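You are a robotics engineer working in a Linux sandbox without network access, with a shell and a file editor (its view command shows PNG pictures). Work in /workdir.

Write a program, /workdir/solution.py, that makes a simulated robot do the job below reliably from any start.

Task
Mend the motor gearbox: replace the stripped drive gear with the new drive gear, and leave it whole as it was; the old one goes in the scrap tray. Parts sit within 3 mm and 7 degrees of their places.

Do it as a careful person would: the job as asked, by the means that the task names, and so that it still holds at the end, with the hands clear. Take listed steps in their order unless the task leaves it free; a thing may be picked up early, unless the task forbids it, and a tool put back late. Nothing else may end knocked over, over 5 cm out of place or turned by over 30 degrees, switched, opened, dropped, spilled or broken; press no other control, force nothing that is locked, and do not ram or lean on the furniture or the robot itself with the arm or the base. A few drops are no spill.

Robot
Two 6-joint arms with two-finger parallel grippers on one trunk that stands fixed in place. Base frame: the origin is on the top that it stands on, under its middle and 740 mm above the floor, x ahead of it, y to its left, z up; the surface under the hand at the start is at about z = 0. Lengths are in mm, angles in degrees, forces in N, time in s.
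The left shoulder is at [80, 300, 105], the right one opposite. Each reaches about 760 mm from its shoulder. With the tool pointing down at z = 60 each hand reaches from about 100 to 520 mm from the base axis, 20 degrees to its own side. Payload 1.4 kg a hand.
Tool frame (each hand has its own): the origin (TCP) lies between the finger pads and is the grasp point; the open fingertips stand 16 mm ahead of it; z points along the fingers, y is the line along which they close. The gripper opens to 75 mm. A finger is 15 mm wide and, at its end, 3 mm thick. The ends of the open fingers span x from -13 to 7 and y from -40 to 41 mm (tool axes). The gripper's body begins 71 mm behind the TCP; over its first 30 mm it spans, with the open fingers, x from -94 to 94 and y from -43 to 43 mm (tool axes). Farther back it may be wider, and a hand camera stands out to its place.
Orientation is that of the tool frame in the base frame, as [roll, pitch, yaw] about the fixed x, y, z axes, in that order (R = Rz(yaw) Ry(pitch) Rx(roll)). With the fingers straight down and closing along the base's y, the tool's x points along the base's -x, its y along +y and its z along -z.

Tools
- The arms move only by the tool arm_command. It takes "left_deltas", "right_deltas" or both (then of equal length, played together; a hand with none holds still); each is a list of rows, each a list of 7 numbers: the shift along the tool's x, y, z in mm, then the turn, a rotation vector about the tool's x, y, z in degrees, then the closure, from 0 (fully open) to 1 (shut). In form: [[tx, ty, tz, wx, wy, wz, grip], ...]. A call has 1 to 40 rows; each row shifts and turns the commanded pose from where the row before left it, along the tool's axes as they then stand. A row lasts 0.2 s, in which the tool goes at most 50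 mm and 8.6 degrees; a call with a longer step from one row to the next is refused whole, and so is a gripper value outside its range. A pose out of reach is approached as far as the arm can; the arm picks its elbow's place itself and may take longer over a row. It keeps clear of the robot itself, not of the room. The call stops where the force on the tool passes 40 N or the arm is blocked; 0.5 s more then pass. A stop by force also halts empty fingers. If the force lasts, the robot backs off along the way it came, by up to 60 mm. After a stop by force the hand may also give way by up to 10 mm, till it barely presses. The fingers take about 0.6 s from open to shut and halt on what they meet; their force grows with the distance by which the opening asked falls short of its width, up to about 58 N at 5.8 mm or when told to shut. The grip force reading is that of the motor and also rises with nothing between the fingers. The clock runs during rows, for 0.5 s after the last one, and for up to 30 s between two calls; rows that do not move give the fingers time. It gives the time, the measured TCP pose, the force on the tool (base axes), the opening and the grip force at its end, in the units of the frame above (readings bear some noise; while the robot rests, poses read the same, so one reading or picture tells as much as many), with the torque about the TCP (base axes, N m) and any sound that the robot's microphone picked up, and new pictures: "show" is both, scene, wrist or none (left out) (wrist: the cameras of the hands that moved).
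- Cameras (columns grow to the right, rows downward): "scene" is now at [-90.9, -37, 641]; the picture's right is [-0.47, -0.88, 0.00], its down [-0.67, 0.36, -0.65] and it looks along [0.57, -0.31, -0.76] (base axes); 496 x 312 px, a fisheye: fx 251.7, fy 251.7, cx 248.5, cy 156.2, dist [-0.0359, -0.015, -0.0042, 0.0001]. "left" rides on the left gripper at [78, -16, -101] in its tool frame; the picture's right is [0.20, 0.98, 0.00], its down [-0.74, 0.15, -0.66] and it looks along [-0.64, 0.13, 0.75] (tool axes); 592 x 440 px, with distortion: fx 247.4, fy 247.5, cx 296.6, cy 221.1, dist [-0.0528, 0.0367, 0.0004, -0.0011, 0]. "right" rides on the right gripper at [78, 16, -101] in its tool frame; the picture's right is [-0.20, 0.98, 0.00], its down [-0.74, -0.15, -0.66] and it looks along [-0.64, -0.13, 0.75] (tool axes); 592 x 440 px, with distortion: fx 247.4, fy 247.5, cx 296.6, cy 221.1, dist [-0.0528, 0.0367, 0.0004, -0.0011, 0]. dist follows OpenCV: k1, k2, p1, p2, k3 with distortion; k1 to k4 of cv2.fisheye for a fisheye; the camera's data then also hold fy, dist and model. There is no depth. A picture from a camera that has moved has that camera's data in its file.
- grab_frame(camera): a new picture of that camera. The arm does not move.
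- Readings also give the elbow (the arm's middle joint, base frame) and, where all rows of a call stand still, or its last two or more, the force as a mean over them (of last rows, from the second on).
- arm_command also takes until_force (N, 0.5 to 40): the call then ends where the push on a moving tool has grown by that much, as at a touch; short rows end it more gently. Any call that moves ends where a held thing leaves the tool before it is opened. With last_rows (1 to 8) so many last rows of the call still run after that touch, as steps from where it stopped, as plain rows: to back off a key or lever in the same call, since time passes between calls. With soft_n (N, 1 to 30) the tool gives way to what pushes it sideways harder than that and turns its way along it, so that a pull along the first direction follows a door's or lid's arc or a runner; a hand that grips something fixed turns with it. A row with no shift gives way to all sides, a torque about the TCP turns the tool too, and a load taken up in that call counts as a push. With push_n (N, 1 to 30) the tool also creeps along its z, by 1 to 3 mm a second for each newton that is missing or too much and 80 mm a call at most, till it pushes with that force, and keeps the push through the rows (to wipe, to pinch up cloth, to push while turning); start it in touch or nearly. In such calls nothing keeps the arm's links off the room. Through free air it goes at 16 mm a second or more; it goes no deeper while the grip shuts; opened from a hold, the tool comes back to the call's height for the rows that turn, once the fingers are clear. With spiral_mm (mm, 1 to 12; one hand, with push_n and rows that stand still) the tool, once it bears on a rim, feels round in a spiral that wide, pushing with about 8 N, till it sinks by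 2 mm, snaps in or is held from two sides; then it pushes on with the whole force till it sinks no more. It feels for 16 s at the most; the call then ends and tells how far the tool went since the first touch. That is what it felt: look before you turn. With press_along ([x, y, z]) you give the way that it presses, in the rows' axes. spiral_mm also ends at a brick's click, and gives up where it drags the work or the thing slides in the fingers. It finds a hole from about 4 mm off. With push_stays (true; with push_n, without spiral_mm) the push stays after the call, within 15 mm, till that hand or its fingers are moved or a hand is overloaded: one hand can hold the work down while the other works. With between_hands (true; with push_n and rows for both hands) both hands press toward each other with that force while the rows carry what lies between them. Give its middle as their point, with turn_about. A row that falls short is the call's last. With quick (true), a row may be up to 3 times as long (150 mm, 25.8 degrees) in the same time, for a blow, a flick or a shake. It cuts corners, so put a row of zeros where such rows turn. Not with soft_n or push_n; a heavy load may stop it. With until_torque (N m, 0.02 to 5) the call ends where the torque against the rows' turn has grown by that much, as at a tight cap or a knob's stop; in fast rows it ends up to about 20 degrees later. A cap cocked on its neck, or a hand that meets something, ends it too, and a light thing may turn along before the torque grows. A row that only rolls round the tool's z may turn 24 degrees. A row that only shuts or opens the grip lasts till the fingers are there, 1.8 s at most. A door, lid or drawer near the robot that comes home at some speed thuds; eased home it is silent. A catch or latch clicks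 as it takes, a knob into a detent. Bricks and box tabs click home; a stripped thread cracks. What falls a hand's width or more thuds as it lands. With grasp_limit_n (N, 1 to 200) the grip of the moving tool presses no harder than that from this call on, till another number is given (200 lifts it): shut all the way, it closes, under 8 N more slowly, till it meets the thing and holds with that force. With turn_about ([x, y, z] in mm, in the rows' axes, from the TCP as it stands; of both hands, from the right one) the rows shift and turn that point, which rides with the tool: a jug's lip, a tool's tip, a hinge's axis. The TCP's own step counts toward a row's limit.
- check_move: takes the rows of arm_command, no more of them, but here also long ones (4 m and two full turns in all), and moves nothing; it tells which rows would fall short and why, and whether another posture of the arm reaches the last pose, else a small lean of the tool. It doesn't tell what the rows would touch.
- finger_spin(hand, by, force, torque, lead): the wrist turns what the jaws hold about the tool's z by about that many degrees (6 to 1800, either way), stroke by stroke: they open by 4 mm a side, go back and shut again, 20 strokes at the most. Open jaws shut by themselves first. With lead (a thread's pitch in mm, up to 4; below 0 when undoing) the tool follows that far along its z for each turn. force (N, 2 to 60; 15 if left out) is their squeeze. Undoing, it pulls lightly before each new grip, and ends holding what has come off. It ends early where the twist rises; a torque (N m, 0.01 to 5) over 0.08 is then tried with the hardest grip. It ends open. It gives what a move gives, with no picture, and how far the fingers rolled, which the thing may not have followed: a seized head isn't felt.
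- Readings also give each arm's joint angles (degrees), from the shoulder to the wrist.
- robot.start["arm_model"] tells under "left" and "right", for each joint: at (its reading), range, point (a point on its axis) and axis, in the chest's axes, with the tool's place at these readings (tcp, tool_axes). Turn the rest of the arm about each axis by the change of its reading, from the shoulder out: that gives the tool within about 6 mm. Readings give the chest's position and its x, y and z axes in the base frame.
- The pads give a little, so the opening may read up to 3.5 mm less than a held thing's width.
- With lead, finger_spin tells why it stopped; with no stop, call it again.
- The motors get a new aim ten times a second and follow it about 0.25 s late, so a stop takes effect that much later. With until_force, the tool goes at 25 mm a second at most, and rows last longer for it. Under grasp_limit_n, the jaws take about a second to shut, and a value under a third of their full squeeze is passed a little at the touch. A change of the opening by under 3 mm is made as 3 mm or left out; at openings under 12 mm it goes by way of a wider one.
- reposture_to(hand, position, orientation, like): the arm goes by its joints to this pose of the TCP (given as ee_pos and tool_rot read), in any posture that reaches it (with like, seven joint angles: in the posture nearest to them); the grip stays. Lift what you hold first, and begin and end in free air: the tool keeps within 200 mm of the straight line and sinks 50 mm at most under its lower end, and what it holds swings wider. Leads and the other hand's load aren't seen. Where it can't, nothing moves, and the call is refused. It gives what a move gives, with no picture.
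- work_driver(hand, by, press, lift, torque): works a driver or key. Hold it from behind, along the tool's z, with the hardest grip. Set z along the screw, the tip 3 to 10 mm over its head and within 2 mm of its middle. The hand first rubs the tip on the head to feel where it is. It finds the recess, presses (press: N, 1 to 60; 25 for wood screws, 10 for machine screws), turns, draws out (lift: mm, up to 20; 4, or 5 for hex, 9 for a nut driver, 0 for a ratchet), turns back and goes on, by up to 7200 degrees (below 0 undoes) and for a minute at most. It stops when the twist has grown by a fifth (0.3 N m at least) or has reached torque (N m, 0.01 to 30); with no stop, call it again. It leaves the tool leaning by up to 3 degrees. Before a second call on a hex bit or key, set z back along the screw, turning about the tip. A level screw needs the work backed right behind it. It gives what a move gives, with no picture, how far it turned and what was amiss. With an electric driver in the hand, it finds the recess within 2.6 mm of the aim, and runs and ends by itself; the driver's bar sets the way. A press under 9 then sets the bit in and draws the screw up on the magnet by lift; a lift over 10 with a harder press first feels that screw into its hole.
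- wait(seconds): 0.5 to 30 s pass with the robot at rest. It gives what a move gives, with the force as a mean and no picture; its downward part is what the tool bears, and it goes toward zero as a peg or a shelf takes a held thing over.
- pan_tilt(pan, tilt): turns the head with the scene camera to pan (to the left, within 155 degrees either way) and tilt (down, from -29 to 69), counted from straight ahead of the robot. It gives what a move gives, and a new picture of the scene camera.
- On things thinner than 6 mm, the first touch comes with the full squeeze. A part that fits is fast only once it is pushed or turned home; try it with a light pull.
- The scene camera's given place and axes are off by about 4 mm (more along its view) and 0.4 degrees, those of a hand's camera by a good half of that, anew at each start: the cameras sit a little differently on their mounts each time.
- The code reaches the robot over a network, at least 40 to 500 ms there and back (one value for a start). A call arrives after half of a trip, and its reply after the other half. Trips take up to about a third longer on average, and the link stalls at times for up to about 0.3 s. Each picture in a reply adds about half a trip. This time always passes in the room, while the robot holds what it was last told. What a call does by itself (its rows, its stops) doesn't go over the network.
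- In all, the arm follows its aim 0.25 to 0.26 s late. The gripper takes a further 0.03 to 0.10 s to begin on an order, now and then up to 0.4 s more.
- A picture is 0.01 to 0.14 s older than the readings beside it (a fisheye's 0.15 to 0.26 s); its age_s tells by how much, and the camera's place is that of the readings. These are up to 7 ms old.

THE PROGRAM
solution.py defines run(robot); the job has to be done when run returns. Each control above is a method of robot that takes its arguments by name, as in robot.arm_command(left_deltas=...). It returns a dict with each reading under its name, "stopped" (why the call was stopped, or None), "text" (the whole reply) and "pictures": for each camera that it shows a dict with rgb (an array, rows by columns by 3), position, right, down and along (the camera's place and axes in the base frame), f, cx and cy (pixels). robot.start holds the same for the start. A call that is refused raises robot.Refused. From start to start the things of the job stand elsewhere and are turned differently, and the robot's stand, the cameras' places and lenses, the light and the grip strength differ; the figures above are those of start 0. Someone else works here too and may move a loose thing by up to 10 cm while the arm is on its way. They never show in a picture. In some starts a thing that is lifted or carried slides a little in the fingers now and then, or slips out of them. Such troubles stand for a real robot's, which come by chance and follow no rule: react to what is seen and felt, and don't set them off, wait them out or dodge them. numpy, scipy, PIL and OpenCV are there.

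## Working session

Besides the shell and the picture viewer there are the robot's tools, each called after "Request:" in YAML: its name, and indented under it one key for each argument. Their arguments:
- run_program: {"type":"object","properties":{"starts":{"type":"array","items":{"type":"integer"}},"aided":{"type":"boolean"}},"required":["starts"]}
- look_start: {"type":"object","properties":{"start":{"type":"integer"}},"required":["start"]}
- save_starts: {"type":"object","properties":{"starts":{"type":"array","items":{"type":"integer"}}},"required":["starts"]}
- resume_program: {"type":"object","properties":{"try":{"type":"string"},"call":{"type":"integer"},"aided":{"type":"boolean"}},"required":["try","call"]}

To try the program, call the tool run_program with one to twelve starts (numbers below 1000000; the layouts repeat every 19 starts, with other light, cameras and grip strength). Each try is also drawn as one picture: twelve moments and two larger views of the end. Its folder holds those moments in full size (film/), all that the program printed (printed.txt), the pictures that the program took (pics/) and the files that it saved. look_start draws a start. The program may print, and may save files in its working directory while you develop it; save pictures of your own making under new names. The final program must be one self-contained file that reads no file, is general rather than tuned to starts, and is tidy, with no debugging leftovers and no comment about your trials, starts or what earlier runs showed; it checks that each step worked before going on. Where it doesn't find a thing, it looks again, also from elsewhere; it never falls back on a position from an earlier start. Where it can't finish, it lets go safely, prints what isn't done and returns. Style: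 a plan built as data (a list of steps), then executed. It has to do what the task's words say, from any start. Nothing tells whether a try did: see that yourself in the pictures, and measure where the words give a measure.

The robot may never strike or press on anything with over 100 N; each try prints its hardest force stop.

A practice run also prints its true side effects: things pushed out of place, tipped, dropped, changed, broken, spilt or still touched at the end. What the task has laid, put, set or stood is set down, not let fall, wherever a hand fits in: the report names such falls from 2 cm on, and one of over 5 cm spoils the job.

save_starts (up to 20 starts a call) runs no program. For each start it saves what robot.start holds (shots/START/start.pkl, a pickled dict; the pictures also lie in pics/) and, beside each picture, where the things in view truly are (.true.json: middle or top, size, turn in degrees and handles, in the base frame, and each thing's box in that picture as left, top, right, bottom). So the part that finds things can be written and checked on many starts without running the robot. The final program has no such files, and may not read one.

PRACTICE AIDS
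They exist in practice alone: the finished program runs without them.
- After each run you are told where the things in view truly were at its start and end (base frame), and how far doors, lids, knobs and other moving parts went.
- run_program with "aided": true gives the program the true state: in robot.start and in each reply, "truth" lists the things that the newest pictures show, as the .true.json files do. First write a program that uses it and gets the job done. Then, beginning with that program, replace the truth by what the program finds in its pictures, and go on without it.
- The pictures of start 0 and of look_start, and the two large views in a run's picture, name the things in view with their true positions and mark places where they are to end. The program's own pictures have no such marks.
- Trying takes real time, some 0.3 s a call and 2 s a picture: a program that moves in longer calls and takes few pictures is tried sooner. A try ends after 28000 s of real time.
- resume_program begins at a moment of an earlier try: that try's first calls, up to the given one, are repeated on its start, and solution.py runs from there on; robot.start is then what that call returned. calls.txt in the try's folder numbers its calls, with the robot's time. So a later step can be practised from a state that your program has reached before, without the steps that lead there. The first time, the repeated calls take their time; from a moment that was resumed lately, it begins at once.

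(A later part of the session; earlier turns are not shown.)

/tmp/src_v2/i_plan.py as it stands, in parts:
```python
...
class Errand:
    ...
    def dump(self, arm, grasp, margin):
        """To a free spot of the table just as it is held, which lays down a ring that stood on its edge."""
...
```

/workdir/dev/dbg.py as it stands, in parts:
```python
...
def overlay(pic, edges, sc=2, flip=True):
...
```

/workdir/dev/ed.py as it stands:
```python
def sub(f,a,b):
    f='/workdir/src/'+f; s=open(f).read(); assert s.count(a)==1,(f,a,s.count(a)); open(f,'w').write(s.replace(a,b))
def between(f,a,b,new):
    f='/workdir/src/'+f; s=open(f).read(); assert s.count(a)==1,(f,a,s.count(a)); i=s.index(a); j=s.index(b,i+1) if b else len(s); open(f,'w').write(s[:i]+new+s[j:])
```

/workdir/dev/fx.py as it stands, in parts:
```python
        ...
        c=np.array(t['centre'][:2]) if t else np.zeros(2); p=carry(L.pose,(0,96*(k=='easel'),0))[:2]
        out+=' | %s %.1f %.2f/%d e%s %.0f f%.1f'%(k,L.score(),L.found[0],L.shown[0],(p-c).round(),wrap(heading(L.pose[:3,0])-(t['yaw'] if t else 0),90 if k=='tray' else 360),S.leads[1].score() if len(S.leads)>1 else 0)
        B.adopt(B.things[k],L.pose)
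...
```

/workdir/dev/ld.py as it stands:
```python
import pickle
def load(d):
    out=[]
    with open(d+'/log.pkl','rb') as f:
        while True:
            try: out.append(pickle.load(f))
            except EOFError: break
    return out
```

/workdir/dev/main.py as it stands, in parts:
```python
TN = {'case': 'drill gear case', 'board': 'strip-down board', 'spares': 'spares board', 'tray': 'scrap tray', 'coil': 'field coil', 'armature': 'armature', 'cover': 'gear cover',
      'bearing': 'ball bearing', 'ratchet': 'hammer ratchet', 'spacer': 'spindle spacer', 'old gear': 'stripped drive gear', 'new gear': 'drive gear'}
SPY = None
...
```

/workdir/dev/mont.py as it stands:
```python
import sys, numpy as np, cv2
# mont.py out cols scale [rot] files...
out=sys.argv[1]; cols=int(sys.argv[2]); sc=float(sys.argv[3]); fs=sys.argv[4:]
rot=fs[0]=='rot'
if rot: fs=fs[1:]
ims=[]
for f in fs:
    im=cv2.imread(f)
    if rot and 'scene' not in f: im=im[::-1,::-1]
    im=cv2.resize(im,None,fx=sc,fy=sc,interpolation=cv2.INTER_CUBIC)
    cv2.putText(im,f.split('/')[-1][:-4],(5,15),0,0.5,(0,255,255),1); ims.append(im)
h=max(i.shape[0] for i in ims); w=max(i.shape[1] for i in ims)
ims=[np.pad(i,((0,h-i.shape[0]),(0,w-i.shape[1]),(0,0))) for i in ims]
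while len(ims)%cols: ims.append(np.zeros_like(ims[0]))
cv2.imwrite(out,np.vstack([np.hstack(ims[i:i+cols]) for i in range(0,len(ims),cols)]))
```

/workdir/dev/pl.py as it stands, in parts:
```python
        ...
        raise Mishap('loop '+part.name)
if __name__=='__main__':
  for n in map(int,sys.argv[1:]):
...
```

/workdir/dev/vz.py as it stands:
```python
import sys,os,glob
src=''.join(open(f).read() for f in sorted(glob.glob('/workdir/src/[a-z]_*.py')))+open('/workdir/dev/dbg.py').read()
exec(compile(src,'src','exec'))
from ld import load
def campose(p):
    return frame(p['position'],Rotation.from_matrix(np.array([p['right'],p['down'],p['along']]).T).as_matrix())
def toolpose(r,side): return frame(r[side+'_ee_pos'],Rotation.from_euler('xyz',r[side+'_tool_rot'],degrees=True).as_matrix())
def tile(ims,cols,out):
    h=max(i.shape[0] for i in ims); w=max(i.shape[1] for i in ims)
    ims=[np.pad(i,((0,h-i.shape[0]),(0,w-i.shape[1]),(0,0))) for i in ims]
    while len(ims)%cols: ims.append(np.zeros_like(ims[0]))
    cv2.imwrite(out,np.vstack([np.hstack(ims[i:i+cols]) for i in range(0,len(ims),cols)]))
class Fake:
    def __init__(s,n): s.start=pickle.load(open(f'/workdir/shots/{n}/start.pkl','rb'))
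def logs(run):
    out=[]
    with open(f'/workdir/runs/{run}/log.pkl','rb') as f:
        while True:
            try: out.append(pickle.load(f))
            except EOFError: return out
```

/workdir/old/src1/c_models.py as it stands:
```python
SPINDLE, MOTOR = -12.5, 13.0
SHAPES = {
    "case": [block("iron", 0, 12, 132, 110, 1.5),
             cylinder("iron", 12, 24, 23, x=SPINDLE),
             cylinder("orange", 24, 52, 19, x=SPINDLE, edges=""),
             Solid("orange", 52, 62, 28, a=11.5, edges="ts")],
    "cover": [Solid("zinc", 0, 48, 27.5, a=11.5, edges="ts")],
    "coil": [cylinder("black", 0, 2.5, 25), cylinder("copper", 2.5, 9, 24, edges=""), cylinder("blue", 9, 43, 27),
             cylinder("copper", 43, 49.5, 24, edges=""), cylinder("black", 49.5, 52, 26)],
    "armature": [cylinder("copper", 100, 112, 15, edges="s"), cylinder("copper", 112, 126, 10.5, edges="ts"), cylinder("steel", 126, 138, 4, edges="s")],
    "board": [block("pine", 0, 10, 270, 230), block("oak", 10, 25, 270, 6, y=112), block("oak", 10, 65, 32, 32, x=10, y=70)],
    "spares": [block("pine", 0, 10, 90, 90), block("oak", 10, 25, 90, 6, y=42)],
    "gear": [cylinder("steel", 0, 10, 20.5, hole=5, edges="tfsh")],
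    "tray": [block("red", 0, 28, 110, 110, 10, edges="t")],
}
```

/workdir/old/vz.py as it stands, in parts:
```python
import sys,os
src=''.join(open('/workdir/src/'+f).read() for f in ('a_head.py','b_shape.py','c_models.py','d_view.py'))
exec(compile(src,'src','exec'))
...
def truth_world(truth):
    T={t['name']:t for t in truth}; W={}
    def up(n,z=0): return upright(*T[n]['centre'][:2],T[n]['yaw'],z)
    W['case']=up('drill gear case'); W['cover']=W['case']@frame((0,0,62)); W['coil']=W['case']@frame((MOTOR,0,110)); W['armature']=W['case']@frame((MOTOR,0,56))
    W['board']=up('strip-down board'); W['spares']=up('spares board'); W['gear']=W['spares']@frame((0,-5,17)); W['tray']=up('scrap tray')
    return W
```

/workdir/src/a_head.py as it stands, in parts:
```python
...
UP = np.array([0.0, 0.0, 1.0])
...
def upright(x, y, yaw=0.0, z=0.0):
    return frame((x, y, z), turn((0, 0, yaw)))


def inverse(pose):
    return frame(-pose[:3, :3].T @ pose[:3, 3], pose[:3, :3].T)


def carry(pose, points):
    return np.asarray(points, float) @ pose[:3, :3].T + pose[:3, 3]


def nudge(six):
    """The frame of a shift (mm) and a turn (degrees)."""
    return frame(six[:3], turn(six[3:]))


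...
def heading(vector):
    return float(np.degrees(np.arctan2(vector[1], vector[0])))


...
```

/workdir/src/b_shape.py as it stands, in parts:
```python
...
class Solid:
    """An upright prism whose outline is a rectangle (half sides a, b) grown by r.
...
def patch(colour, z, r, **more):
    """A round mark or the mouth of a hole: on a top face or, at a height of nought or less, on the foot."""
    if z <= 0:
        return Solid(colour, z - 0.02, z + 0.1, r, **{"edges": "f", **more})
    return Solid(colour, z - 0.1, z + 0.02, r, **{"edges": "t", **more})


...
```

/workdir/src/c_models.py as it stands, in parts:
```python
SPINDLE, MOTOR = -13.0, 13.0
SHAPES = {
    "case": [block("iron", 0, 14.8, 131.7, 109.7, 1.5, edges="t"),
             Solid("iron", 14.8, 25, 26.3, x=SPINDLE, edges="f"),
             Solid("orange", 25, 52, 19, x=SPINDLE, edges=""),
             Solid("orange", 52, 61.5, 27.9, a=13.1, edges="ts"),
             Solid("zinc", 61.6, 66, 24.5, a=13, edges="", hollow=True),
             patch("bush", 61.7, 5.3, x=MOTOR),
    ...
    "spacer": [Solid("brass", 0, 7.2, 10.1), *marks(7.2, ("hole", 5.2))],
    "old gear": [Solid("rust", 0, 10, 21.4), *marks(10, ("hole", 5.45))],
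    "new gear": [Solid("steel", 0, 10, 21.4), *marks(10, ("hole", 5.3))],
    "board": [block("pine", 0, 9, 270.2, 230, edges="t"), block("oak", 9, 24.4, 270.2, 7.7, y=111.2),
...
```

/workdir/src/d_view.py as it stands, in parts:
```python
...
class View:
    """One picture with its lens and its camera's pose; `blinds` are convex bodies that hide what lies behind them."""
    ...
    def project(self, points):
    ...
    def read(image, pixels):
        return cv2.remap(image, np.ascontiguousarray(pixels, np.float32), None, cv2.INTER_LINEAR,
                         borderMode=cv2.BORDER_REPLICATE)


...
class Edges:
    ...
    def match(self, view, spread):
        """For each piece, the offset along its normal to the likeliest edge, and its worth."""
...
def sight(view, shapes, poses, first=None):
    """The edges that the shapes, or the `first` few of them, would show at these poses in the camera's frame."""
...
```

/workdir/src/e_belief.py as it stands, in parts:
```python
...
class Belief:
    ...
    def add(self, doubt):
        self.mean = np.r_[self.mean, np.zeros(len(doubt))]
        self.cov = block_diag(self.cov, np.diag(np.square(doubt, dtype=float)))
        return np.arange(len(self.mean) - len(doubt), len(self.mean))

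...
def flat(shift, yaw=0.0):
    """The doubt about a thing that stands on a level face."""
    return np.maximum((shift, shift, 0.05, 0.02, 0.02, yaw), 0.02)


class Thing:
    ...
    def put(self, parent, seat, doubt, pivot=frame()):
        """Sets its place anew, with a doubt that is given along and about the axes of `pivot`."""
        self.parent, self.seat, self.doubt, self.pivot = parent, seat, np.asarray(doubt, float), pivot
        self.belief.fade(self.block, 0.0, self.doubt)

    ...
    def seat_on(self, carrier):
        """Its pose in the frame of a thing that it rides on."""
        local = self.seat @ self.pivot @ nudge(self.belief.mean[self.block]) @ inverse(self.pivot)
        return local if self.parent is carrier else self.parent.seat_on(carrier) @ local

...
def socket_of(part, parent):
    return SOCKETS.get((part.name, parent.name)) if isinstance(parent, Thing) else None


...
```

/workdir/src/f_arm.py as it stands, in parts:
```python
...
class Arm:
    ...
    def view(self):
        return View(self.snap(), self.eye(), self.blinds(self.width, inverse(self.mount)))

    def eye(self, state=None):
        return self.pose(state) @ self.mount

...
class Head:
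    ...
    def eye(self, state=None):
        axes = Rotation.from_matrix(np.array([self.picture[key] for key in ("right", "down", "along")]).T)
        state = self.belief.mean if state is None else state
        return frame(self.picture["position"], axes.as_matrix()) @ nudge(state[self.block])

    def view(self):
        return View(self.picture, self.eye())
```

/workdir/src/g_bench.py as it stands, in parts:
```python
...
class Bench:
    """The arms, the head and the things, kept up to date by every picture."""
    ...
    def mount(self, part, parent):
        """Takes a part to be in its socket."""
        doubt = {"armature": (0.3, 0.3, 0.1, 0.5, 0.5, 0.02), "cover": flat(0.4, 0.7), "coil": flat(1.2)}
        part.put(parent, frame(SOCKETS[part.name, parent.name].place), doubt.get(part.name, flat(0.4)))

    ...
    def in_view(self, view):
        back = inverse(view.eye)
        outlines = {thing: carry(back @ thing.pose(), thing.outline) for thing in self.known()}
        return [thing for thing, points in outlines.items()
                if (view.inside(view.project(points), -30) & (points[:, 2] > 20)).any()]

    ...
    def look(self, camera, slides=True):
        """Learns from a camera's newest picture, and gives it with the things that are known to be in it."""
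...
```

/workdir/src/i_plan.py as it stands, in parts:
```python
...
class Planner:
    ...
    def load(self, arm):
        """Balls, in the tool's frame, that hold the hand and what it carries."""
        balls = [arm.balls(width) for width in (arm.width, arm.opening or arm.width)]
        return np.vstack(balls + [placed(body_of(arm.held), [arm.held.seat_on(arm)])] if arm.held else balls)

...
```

View /tmp/m.jpg

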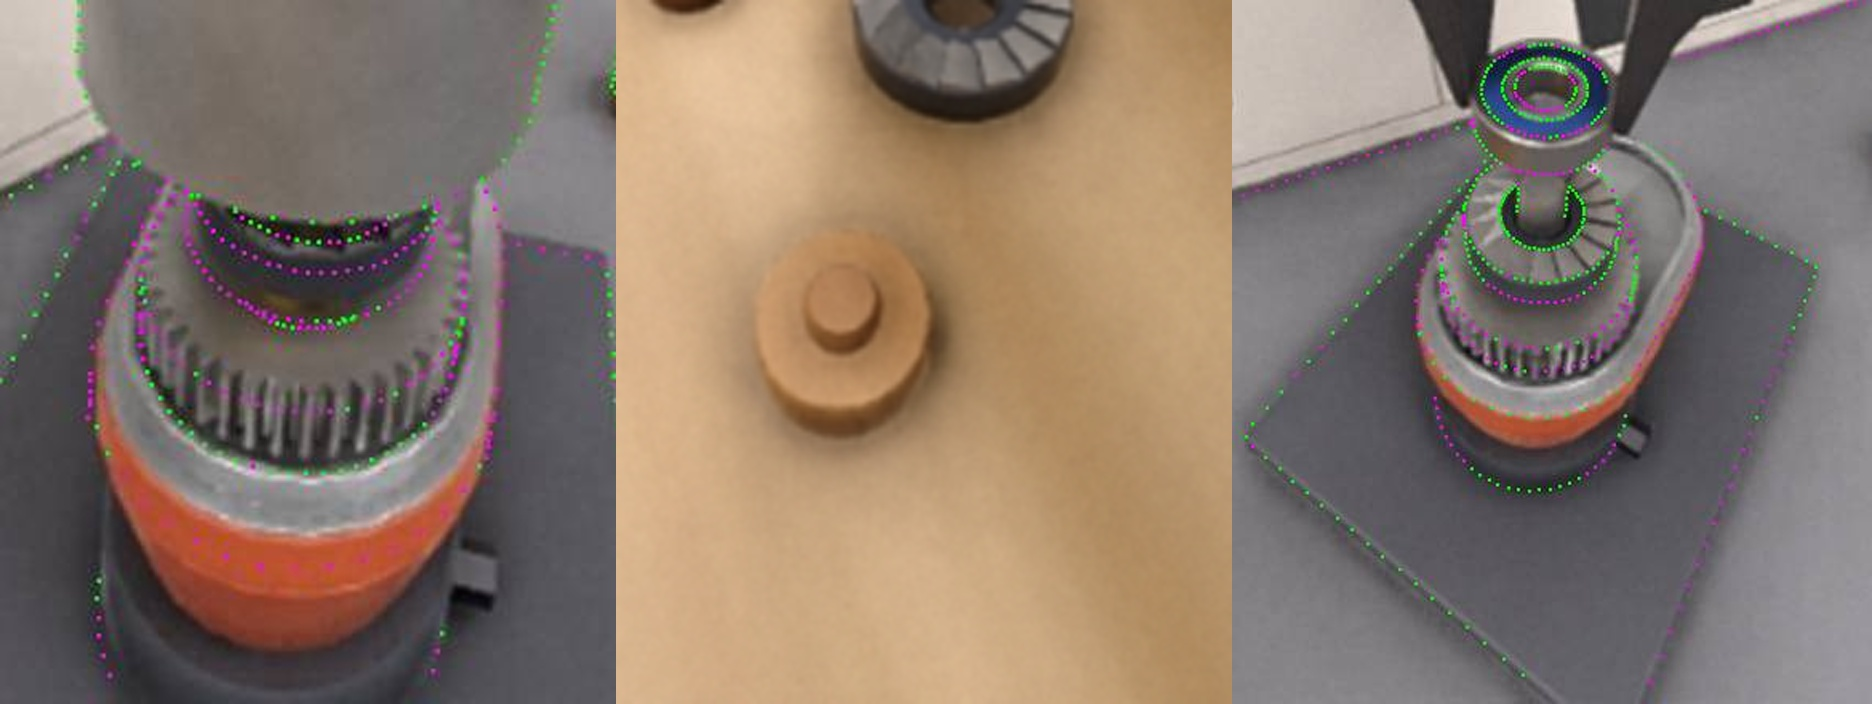

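```bash
cd /workdir/dev; cat > fh.py <<'E'
# offline: how often does a fit of the case and the held part go wrong?  python fh.py [variant files...]
from vz import *
TN = {'case': 'drill gear case','coil': 'field coil', 'armature': 'armature', 'cover': 'gear cover','bearing': 'ball bearing', 'ratchet': 'hammer ratchet', 'spacer': 'spindle spacer', 'old gear': 'stripped drive gear', 'new gear': 'drive gear'}
def cases():
    if os.path.exists('/tmp/fh.pkl'): return pickle.load(open('/tmp/fh.pkl','rb'))
    out=[]
    for run in sorted(glob.glob('/workdir/runs/016_*')):
        seen=set()
        for tag,d in logs(os.path.basename(run)):
            if tag!='look' or d['side']=='scene' or 'case' not in d['things']: continue
            held=[k for k,(p,par) in d['things'].items() if par==d['side']]
            if not held or TN[held[0]] not in d['truth']: continue
            k=held[0]; p=d['things'][k][0]; c=d['things']['case'][0]
            phase=d['n']>100 and k!='old gear'
            if np.linalg.norm((p-c)[:2,3])<20 and phase and (k,p[2,3]//25) not in seen:
                seen.add((k,p[2,3]//25)); d['run']=os.path.basename(run); d['held']=k; out.append(d)
    pickle.dump(out,open('/tmp/fh.pkl','wb')); return out
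class FArm(Arm):
    def __init__(s,d,belief):
        s.side=d['side']; s.mount=d['mount']; s.width=d['width']; s.tool=d['eye']@inverse(d['mount']); s.belief=belief; s.offers=False
        s.picture=dict(d['pic'],rgb=cv2.imdecode(d['pic']['rgb'],1)); s.block=belief.add((0.8,0.8,0.8,0.2,0.2,0.2))
    def blocks(s): return s.block
    def pose(s,state=None): return s.tool@nudge((s.belief.mean if state is None else state)[s.block])
F=Fake(0)
def trial(d,seed):
    B=Bench(F); B.rng=np.random.default_rng(seed); rng=np.random.default_rng(seed+1000*d['n']); a=FArm(d,B.belief); T=B.things; k=d['held']
    tr=lambda n: np.array(d['truth'][TN[n]]['centre'])
    for n,(p,par) in d['things'].items():
        if par==d['side']: T[n].put(a,inverse(a.tool)@p,(0.6,0.6,0.6,0.6,0.6,0.4)); a.held=T[n]
        elif par in d['things']:
            if socket_of(T[n],T[par]): B.mount(T[n],T[par])
            else: T[n].put(T[par],inverse(d['things'][par][0])@p,flat(0.4))
        else: T[n].put(None,p,flat(0.5,0.2))
    hp=d['things'][k][0]; off=(carry(hp,UP*T[k].height/2)-tr(k))[:2]
    T['case'].put(None,upright(*(tr('case')[:2]+off),heading(d['things']['case'][0][:3,0])),flat(1.3,0.7))
    for blk in (a.block,T['case'].block,T[k].block): B.belief.mean[blk]+=0.8*rng.standard_normal(6)*np.sqrt(np.diag(B.belief.cov)[blk])
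    for t in (T['case'],T[k]): t.seat=t.pose() if t.parent is None else t.seat_on(a); B.belief.mean[t.block]=0
    a.tool=a.pose(); B.belief.mean[a.block]=0
    B.look(a)
    e=(T['case'].pose()[:3,3]-carry(T[k].pose(),UP*T[k].height/2)-tr('case')+tr(k))[:2]
    return np.linalg.norm(e),B.seen.get(T['case'],np.nan),B,a
if __name__=='__main__':
    for f in sys.argv[2:]: exec(open(f).read())
    C=cases(); part=int(sys.argv[1]); t0=time.time(); R=[]
    for d in C[::2] if part==0 else C[1::2]:
        R.append((d['run'],d['n'],d['held'],*trial(d,0)[:2]))
    e=np.array([r[3] for r in R]); print(sys.argv[1:],len(e),'median %.2f rms %.2f >1.8: %d >2.5: %d'%(np.median(e),np.sqrt((e**2).mean()),(e>1.8).sum(),(e>2.5).sum()),'found %.2f'%np.nanmean([r[4] for r in R]),'%.0fs'%(time.time()-t0))
    print('   ',' '.join('%s/%d/%s:%.1f(%.2f)'%(r[0][9:],r[1],r[2][:4],r[3],r[4]) for r in R if r[3]>2.2))
E
export OMP_NUM_THREADS=1; python -c "
from fh import *
print(len(cases()))"; python fh.py 0 & python fh.py 1; wait
```

```text
244
['0'] 122 median 0.78 rms 1.16 >1.8: 9 >2.5: 5 found 0.57 215s
    17/161/cove:4.2(0.39) 18/154/cove:2.6(0.33) 19/111/new :2.2(0.64) 22/129/spac:2.5(0.17) 22/142/ratc:3.1(0.07) 22/161/cove:4.0(0.39) 24/166/cove:2.5(0.36)
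['1'] 122 median 0.78 rms 1.15 >1.8: 11 >2.5: 5 found 0.55 228s
    17/165/cove:4.1(0.49) 20/136/ratc:2.2(0.25) 22/153/bear:2.7(0.09) 22/166/cove:3.5(0.47) 25/157/cove:3.6(0.35) 26/136/ratc:2.8(0.19)
```

```bash
cd /workdir/dev; cat > fv.py <<'E'
from fh import *
ims=[]
for f in [a for a in sys.argv[1:] if a.endswith('.py')]: exec(open(f).read())
for a in [a for a in sys.argv[1:] if not a.endswith('.py')]:
    r,n=a.split('/'); d=[d for d in cases() if d['run'].endswith('start'+r) and d['n']==int(n)][0]
    e,f,B,arm=trial(d,0); v=B.look(arm) if 0 else arm.view(); sc=[(t.shape,inverse(arm.eye())@t.pose()) for t in B.in_view(v)]
    ed=sight(v,*zip(*sc)); ed.miss,ed.worth=ed.match(v,0.8); im=overlay(arm.picture,ed,3)
    c=(v.size-1-v.project(carry(inverse(arm.eye())@B.things['case'].pose(),(0,0,60))))*3; x=int(np.clip(c[0]-300,0,im.shape[1]-600)); y=int(np.clip(c[1]-330,0,im.shape[0]-600))
    im=im[y:y+600,x:x+600].copy(); cv2.putText(im,'%s %.1f %.2f'%(a,e,f),(5,20),0,0.7,(0,255,255),2); ims.append(im)
tile(ims,3,'/tmp/m.jpg')
E
export OMP_NUM_THREADS=1; python fv.py 22/142 22/161 25/157 26/136 18/154 20/136
```

```text
(no output)
```

View /tmp/m.jpg

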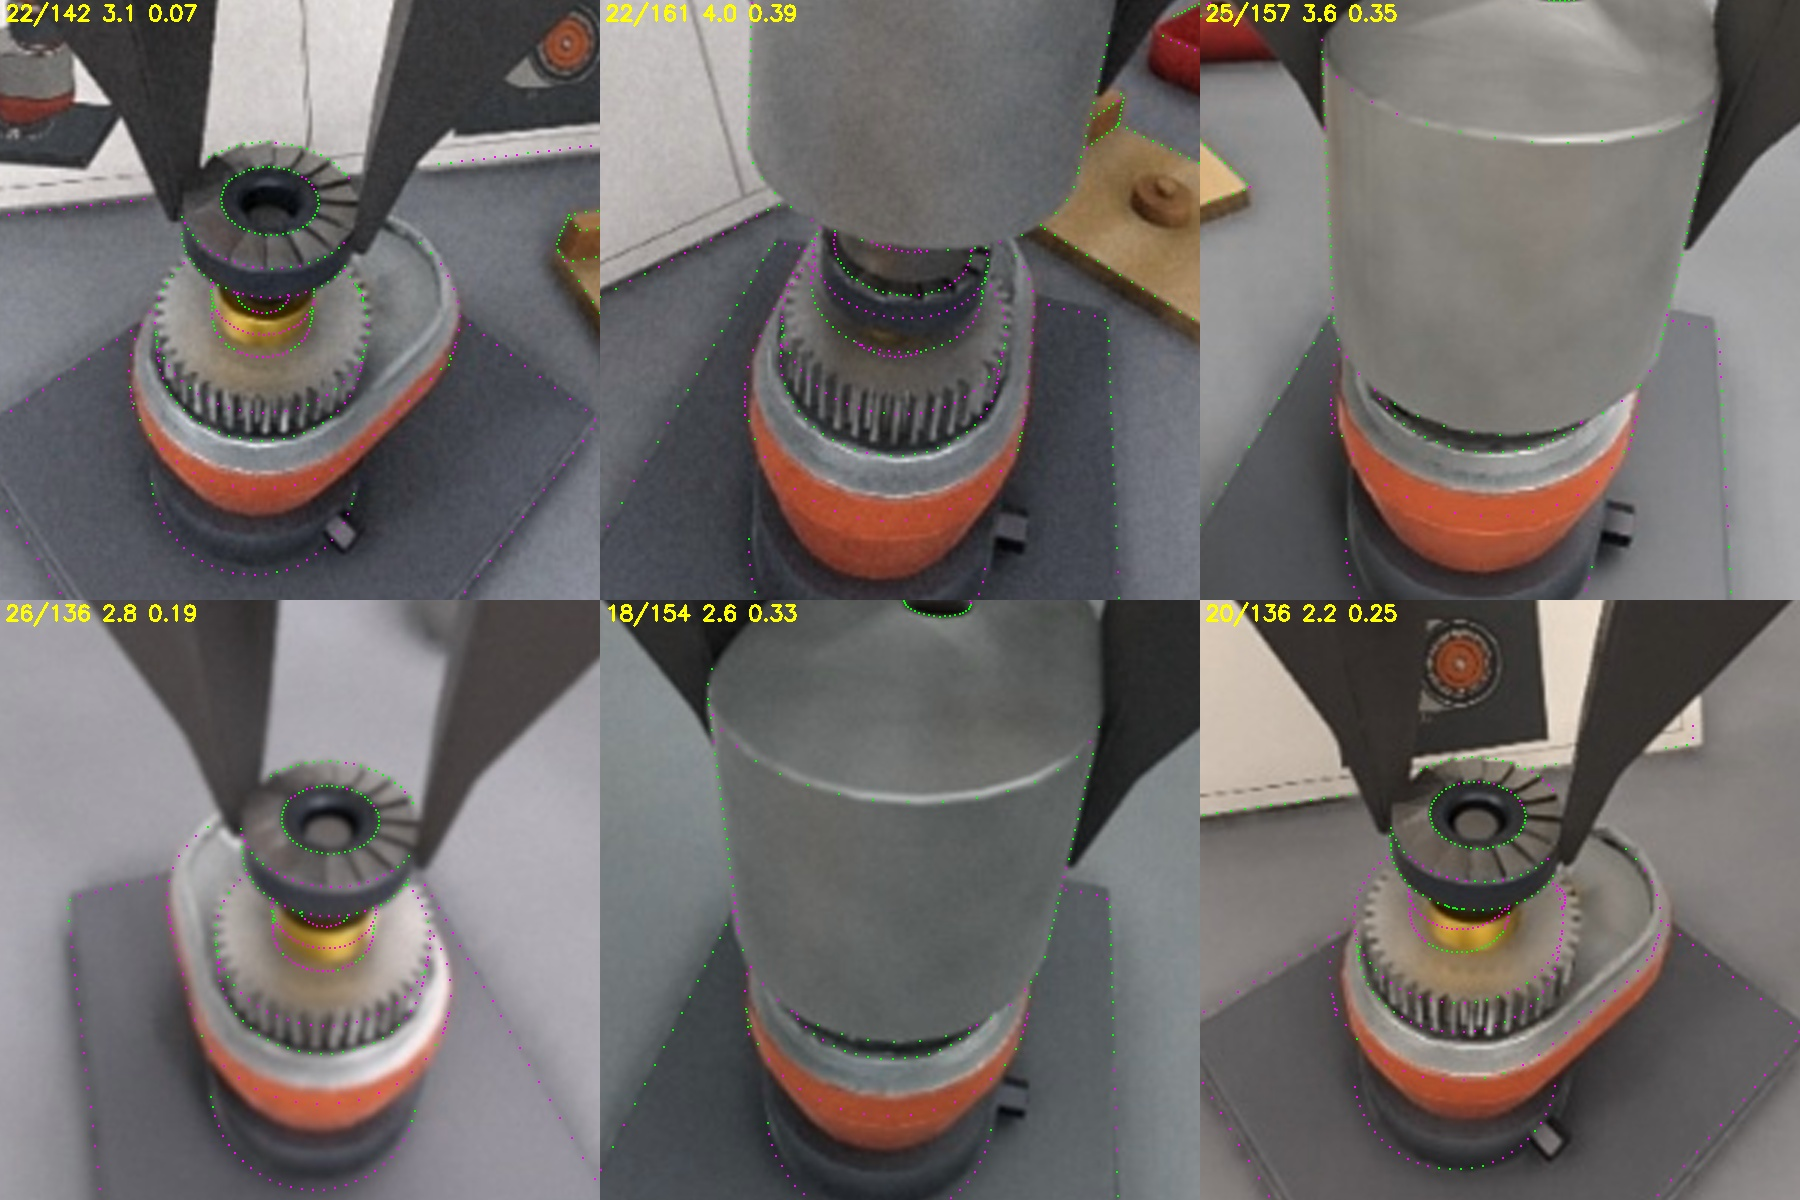

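```bash
cd /workdir/dev; cat > /tmp/va.py <<'E'
SHAPES['case'].insert(4,patch("zinc",61.5,27.9,a=13.1,edges=""))
E
cat > /tmp/vb.py <<'E'
SHAPES['case'][2]=Solid("orange", 25, 52, 19, x=SPINDLE, edges="f")
E
export OMP_NUM_THREADS=1; python fv.py /tmp/va.py /tmp/vb.py 22/142 22/161 25/157 26/136 18/154 20/136; (python fh.py 0 /tmp/va.py & python fh.py 1 /tmp/va.py; wait)
```

```text
['0', '/tmp/va.py'] 122 median 0.74 rms 0.89 >1.8: 1 >2.5: 0 found 0.70 199s
    19/111/new :2.2(0.72)
['1', '/tmp/va.py'] 122 median 0.66 rms 0.84 >1.8: 2 >2.5: 1 found 0.70 204s
    17/115/new :2.3(0.73) 20/111/new :2.8(0.68)
```

View /tmp/m.jpg

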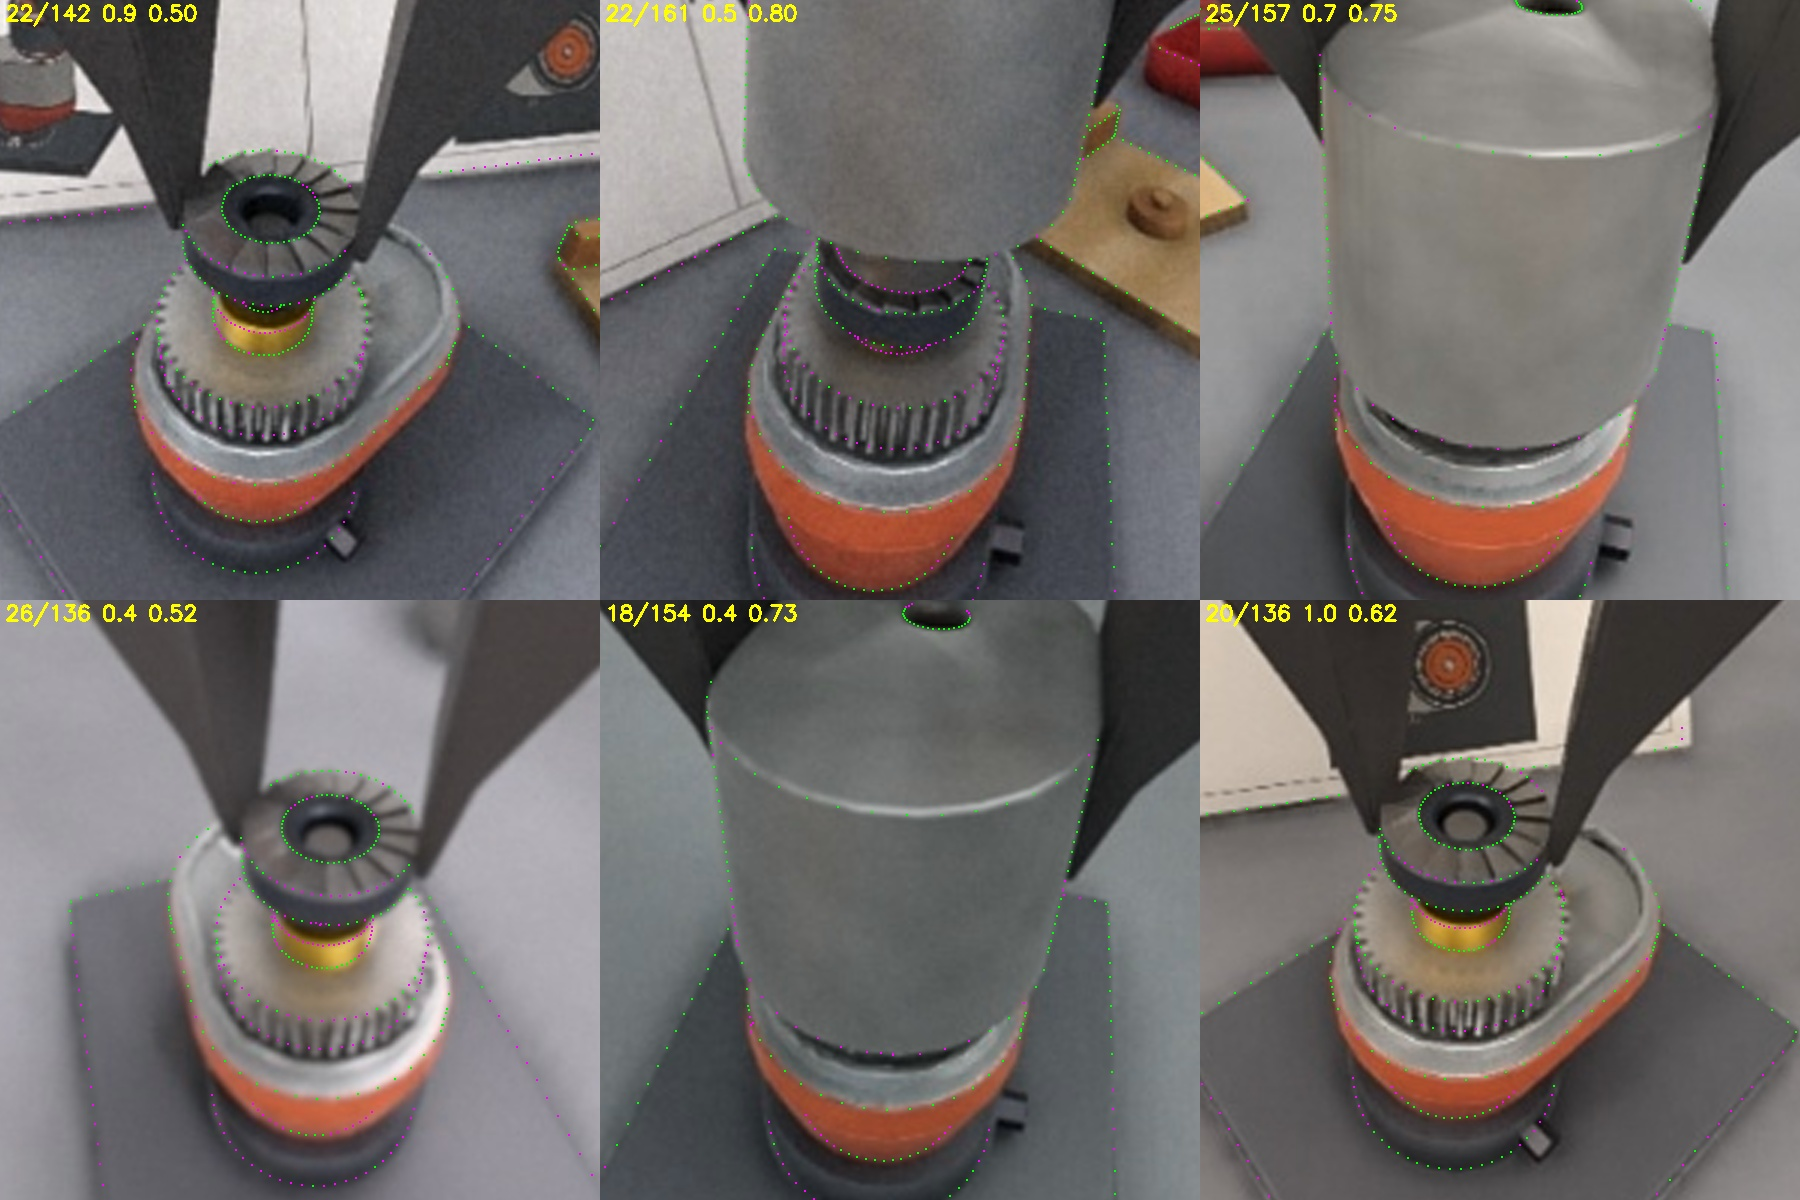

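```bash
cd /workdir/dev; export OMP_NUM_THREADS=1; python - <<'E'
from ed import *
sub('c_models.py','''             Solid("orange", 25, 52, 19, x=SPINDLE, edges=""),
             Solid("orange", 52, 61.5, 27.9, a=13.1, edges="ts"),
''','''             Solid("orange", 25, 52, 19, x=SPINDLE, edges="f"),
             Solid("orange", 52, 61.5, 27.9, a=13.1, edges="ts"),
             patch("zinc", 61.5, 27.9, a=13.1, edges=""),
''')
E
(python fh.py 0 & python fh.py 1; wait); python fv.py 19/111 17/115 20/111
```

```text
['0'] 122 median 0.75 rms 0.88 >1.8: 1 >2.5: 0 found 0.69 191s
    
['1'] 122 median 0.67 rms 0.81 >1.8: 1 >2.5: 0 found 0.68 195s
    
```

View /tmp/m.jpg

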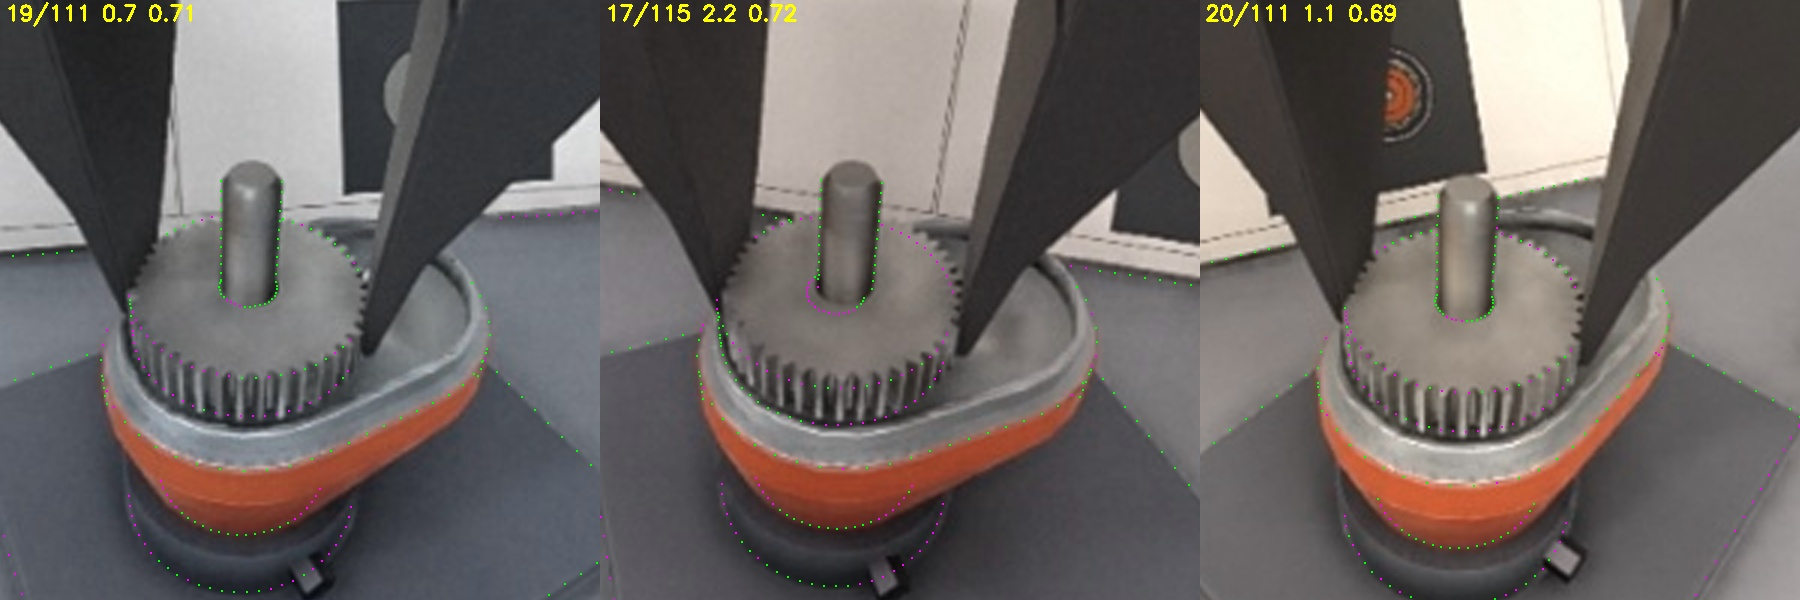

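```bash
cd /workdir/dev; python - <<'E'
from vz import *
for r in (21,27,16,26):
    last=None; out=[]
    for tag,d in logs('016_start%d'%r):
        if tag=='look' and 'scrap tray' in d['truth']:
            t=d['truth']['scrap tray']; s=(t['centre'][:2],t['yaw'])
            if s!=last: out.append((d['n'],s))
            last=s
    print(r,out)
E
cd ../runs; awk '/move new gear case/{p=1} /move spacer case/{p=0} p' 016_start21/notes.txt | grep -v park | cut -c1-215 | head -48; cd 016_start21; python ../../dev/mont.py /tmp/m.jpg 3 0.5 v098.jpg v100.jpg v103.jpg
```

```text
21 [(4, ([316.0, -274.0], -126.0)), (100, ([317.0, -268.0], -126.0))]
27 [(4, ([280.0, -172.0], -89.0)), (97, ([283.0, -171.0], -89.0))]
16 [(4, ([328.0, -190.0], -102.0)), (101, ([327.0, -191.0], -102.0))]
26 [(4, ([335.0, -196.0], -87.0)), (97, ([334.0, -197.0], -87.0))]
>> move new gear case #100
>> take right new gear #100
>> seize right new gear 30 #100
  #101 arm_command 13 {'show': 'wrist'} t 425.7 right [370.4, -103.0, 63.7] F [-0.8, 0.0, 0.9] w 60.0 0.1  
LOOK 101 right 0.7s case 0.99 new gear 0.58 board 0.63 spares 0.98 moved [ 1.5 -0.8 -0.6  0.  -0.2  0.1]  ERR new gear[2.6 1.7 0. ] t0/0.0 spares[2.3 2.  0. ] t0/0.0
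>> settle right 3 new gear #101
<< settle [ 0.4 -0.3  0.5 -0.3 -0.5 -0.2] 0s
>> settle right 1.3 new gear #101
  #102 arm_command 6 {'show': 'wrist'} t 428.4 right [369.8, -103.3, 32.5] F [-0.1, -0.2, 0.5] w 60.0 0.1  
LOOK 102 right 0.3s case 0.97 new gear 0.46 board 0.69 spares 0.94 moved [-0.2  0.8 -0.4  0.  -0.   0.2]  ERR new gear[2.6 1.6 0. ] t0/0.0 spares[2.3 1.9 0. ] t0/0.0
  #103 arm_command 1 {'show': 'wrist'} t 429.8 right [370.1, -103.4, 32.9] F [-0.2, 0.0, -1.2] w 60.0 0.1  
LOOK 103 right 0.1s case 0.97 new gear 0.45 board 0.75 spares 0.91 moved [-0.2  0.  -0.3 -0.   0.   0.2]  ERR new gear[2.6 1.7 0. ] t0/0.0 spares[2.4 1.9 0. ] t0/0.0
  #104 arm_command 1 {'show': 'wrist'} t 431.0 right [371.6, -103.0, 34.2] F [-0.9, 0.2, -0.4] w 60.0 0.1  
LOOK 104 right 0.1s case 0.97 new gear 0.45 board 0.71 spares 0.93 moved [-0.   0.5  0.1  0.  -0.   0.1]  ERR new gear[2.7 1.6 0. ] t0/0.0 spares[2.4 1.9 0. ] t0/0.0
  #105 arm_command 1 {'show': 'wrist'} t 432.2 right [369.3, -104.4, 32.0] F [1.2, 1.8, 0.2] w 60.0 0.0  
LOOK 105 right 0.1s case 0.97 new gear 0.39 board 0.70 spares 0.94 moved [ 0.1 -0.1 -0.2 -0.   0.   0. ]  ERR new gear[2.7 1.6 0. ] t0/0.0 spares[2.4 1.9 0. ] t0/0.0
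<< settle [-1.6 -0.3 -2.  -0.1  0.2  0.1] 1s
  #106 arm_command 4 {'show': 'wrist'} t 434.0 right [368.5, -104.2, 31.8] F [-0.1, 0.2, -0.5] w 42.0 55.2  
  #107 arm_command 6 {'show': 'wrist'} t 436.0 right [368.5, -103.8, 61.4] F [-0.1, 0.7, -1.5] w 42.0 54.7  
LOOK 107 right 1.4s case 0.99 new gear 0.67 board 0.87 spares 0.98 moved [ 0.8 -0.8 -0.3  0.  -0.  -0.1] held [-0.  -0.1 -0.2  0.   0.3  0. ] ERR new gear[3.6 2.2 0.2] t0/0.6 spares[2.4 1.9 0. ] t0/0.0
>> put right case #107
  #108 arm_command 23 {'show': 'wrist'} t 443.7 right [215.6, 61.7, 131.8] F [0.2, 1.6, -0.2] w 42.0 55.8  
LOOK 108 right 1.3s case 0.46 cover 0.94 new gear 0.70 board 1.00 spares 1.00 moved [ 0.8 -1.4  0.4 -0.3 -0.1 -0.2] held [-0.1  0.  -0.2  0.   0.2 -0. ] ERR case[2.2 3.3 0. ] t0/0.0 new gear[1.8 2.2 0.8] t0/0.3
>> settle right 0.9 case #108
  #109 arm_command 3 {'show': 'wrist'} t 446.6 right [218.3, 63.1, 123.1] F [-0.5, 1.4, -0.2] w 42.0 55.1  
LOOK 109 right 2.4s case 0.41 cover 0.93 new gear 0.77 board 0.88 moved [-1.5  0.4  0.2 -0.   0.   0.3] held [-0.1 -0.2 -0.2  0.   0.3  0. ] ERR case[2.2 3.3 0. ] t0/0.0 new gear[2.  2.1 0.4] t1/0.1
  #110 arm_command 2 {'show': 'wrist'} t 450.2 right [219.7, 62.6, 122.0] F [0.4, 0.1, -0.8] w 42.0 54.7  
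LOOK 110 right 2.0s case 0.44 cover 0.97 new gear 0.74 board 1.00 moved [-0.4  0.3 -0.1  0.   0.   0.1] held [-0.1 -0.1 -0.1 -0.   0.2 -0. ] ERR case[2.2 3.3 0. ] t0/0.0 new gear[2.2 2.8 1.3] t1/0.2
  #111 arm_command 1 {'show': 'wrist'} t 453.4 right [218.3, 60.7, 119.8] F [1.1, 1.6, -0.8] w 42.0 55.0  
LOOK 111 right 1.7s case 0.45 cover 0.96 new gear 0.67 board 0.98 spares 1.00 moved [ 0.4 -0.2  0.1 -0.  -0.  -0. ] held [-0.1 -0.1 -0.1  0.   0.2  0. ] ERR case[2.2 3.4 0. ] t0/0.0 new gear[1.3 2.5 1. ] t0/0.4
  #112 arm_command 2 {'show': 'wrist'} t 456.3 right [219.6, 65.0, 122.6] F [0.7, 1.6, -0.6] w 42.0 55.0  
LOOK 112 right 2.0s case 0.42 cover 0.90 new gear 0.76 board 0.95 moved [-0.1  0.  -0.1 -0.   0.  -0. ] held [-0.  -0.1 -0.1  0.   0.1 -0. ] ERR case[2.1 3.4 0. ] t0/0.0 new gear[1.6 3.2 0.9] t1/0.5
<< settle [ 0.5  2.8  1.3  0.5 -0.2  0.2] 8s
>> lower right 2.5 False #112
  #113 arm_command 3 {'show': 'wrist'} t 459.8 right [219.7, 64.0, 117.9] F [-0.2, -0.5, 1.5] w 42.0 55.1  
LOOK 113 right 2.1s case 0.43 cover 0.97 new gear 0.69 board 0.92 moved [-0.5 -0.   0.2 -0.   0.   0.1] held [-0.1 -0.1 -0.1  0.   0.3  0. ] ERR case[2.1 3.4 0. ] t0/0.0 new gear[1.4 2.3 0.6] t1/1.3
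  #114 arm_command 5 {'show': 'wrist'} t 463.8 right [219.9, 63.9, 117.4] F [-1.1, -1.2, 1.7] w 42.0 54.9  
LOOK 114 right 1.5s case 0.44 cover 0.87 new gear 0.71 board 0.93 moved [-0.2  0.1  0.3  0.  -0.   0. ] held [-0.1 -0.1 -0.1  0.   0.4 -0. ] ERR case[2.1 3.4 0. ] t0/0.0 new gear[1.5 3.3 0.4] t1/1.0
>> feel right 2 #114
  #115 arm_command 19 {'show': 'wrist'} t 470.0 right [219.8, 64.0, 118.0] F [0.4, 0.8, 1.6] w 42.0 54.5  
LOOK 115 right 2.4s case 0.42 cover 0.90 new gear 0.72 board 0.98 moved [ 0.  -0.1 -0.1 -0.   0.1 -0.1] held [-0.1 -0.1 -0.2  0.   0.3 -0. ] ERR case[2.1 3.5 0. ] t0/0.0 new gear[1.4 3.2 0.7] t1/0.6
>> feel right 3 #115
  #116 arm_command 19 {'show': 'wrist'} t 477.1 right [218.9, 61.9, 109.1] F [0.3, 1.4, 0.4] w 42.0 54.9  
LOOK 116 right 3.8s case 0.44 new gear 0.59 board 0.98 moved [-0.1 -0.1 -0.2 -0.1 -0.   0.1] held [-0.3 -0.1 -0.2  0.   0.1  0. ] ERR case[2.1 3.5 0. ] t0/0.0 new gear[1.2 2.5 1.3] t1/0.7
<< lower [-0.7 -0.7 -3.7 -0.5  0.5  0. ] 10s
>> lower right 3 True #116
  #117 arm_command 9 {'show': 'wrist'} t 483.5 right [217.9, 62.5, 83.6] F [0.8, 0.6, 2.2] w 42.0 55.3  
LOOK 117 right 1.1s case 0.53 new gear 0.47 board 1.00 moved [ 0.7 -0.8  0.2 -0.   0.  -0.1] held [-0.  -0.  -0.1  0.   0.2 -0. ] ERR case[2.  3.5 0. ] t0/0.0 new gear[1.4 2.9 1.2] t0/0.3
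```

View /tmp/m.jpg

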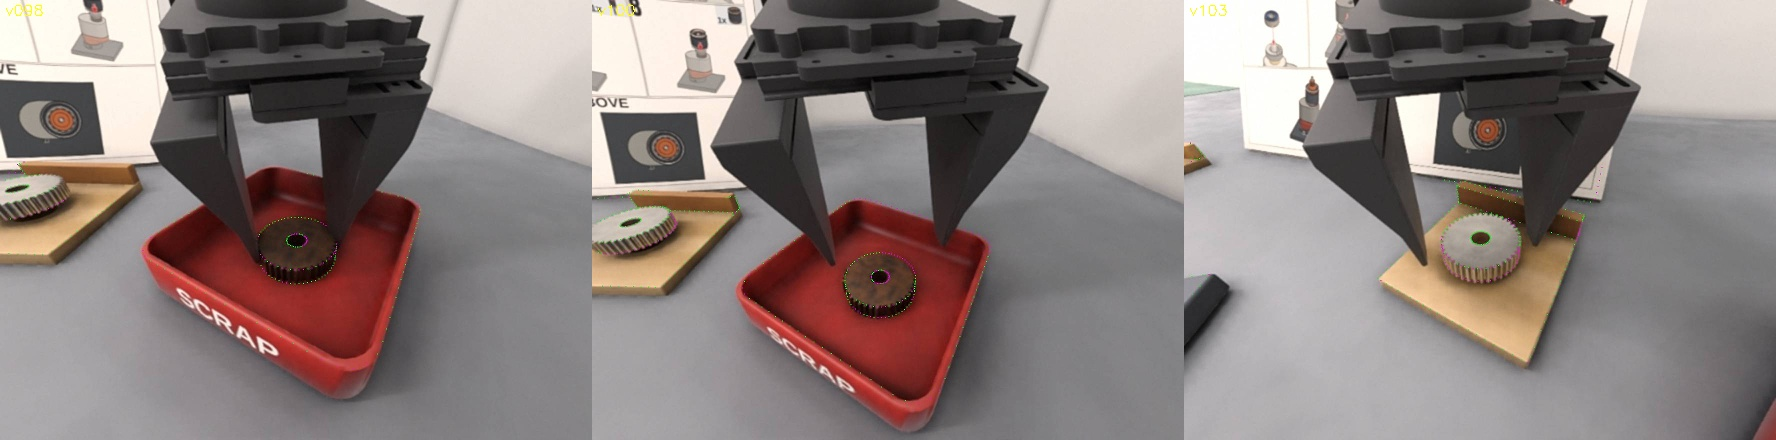

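```bash
cd /workdir/dev; python - <<'E'
from vz import *
ims=[]
for r in range(16,28):
    L=[d for tag,d in logs('016_start%d'%r) if tag=='look' and d['side']=='scene']
    fs=sorted(glob.glob('/workdir/runs/016_start%d/pics/*scene.json'%r))
    import json
    best=max(fs,key=lambda f: json.load(open(f))['along'][1]); j=json.load(open(best)); im=cv2.imread(best.replace('.json','.png'))
    j['rgb']=im; v=View(j,campose(j))
    im=cv2.resize(im,None,fx=2,fy=2,interpolation=cv2.INTER_CUBIC)
    for y in (700,860):
        p=v.project(carry(inverse(v.eye),[(x,y,0) for x in range(0,641,40)]))*2; cv2.polylines(im,[p.astype(np.int32)],False,(0,0,255),1)
    ims.append(im[20:420,:400])
tile(ims,4,'/tmp/m.jpg')
E
```

```text
(no output)
```

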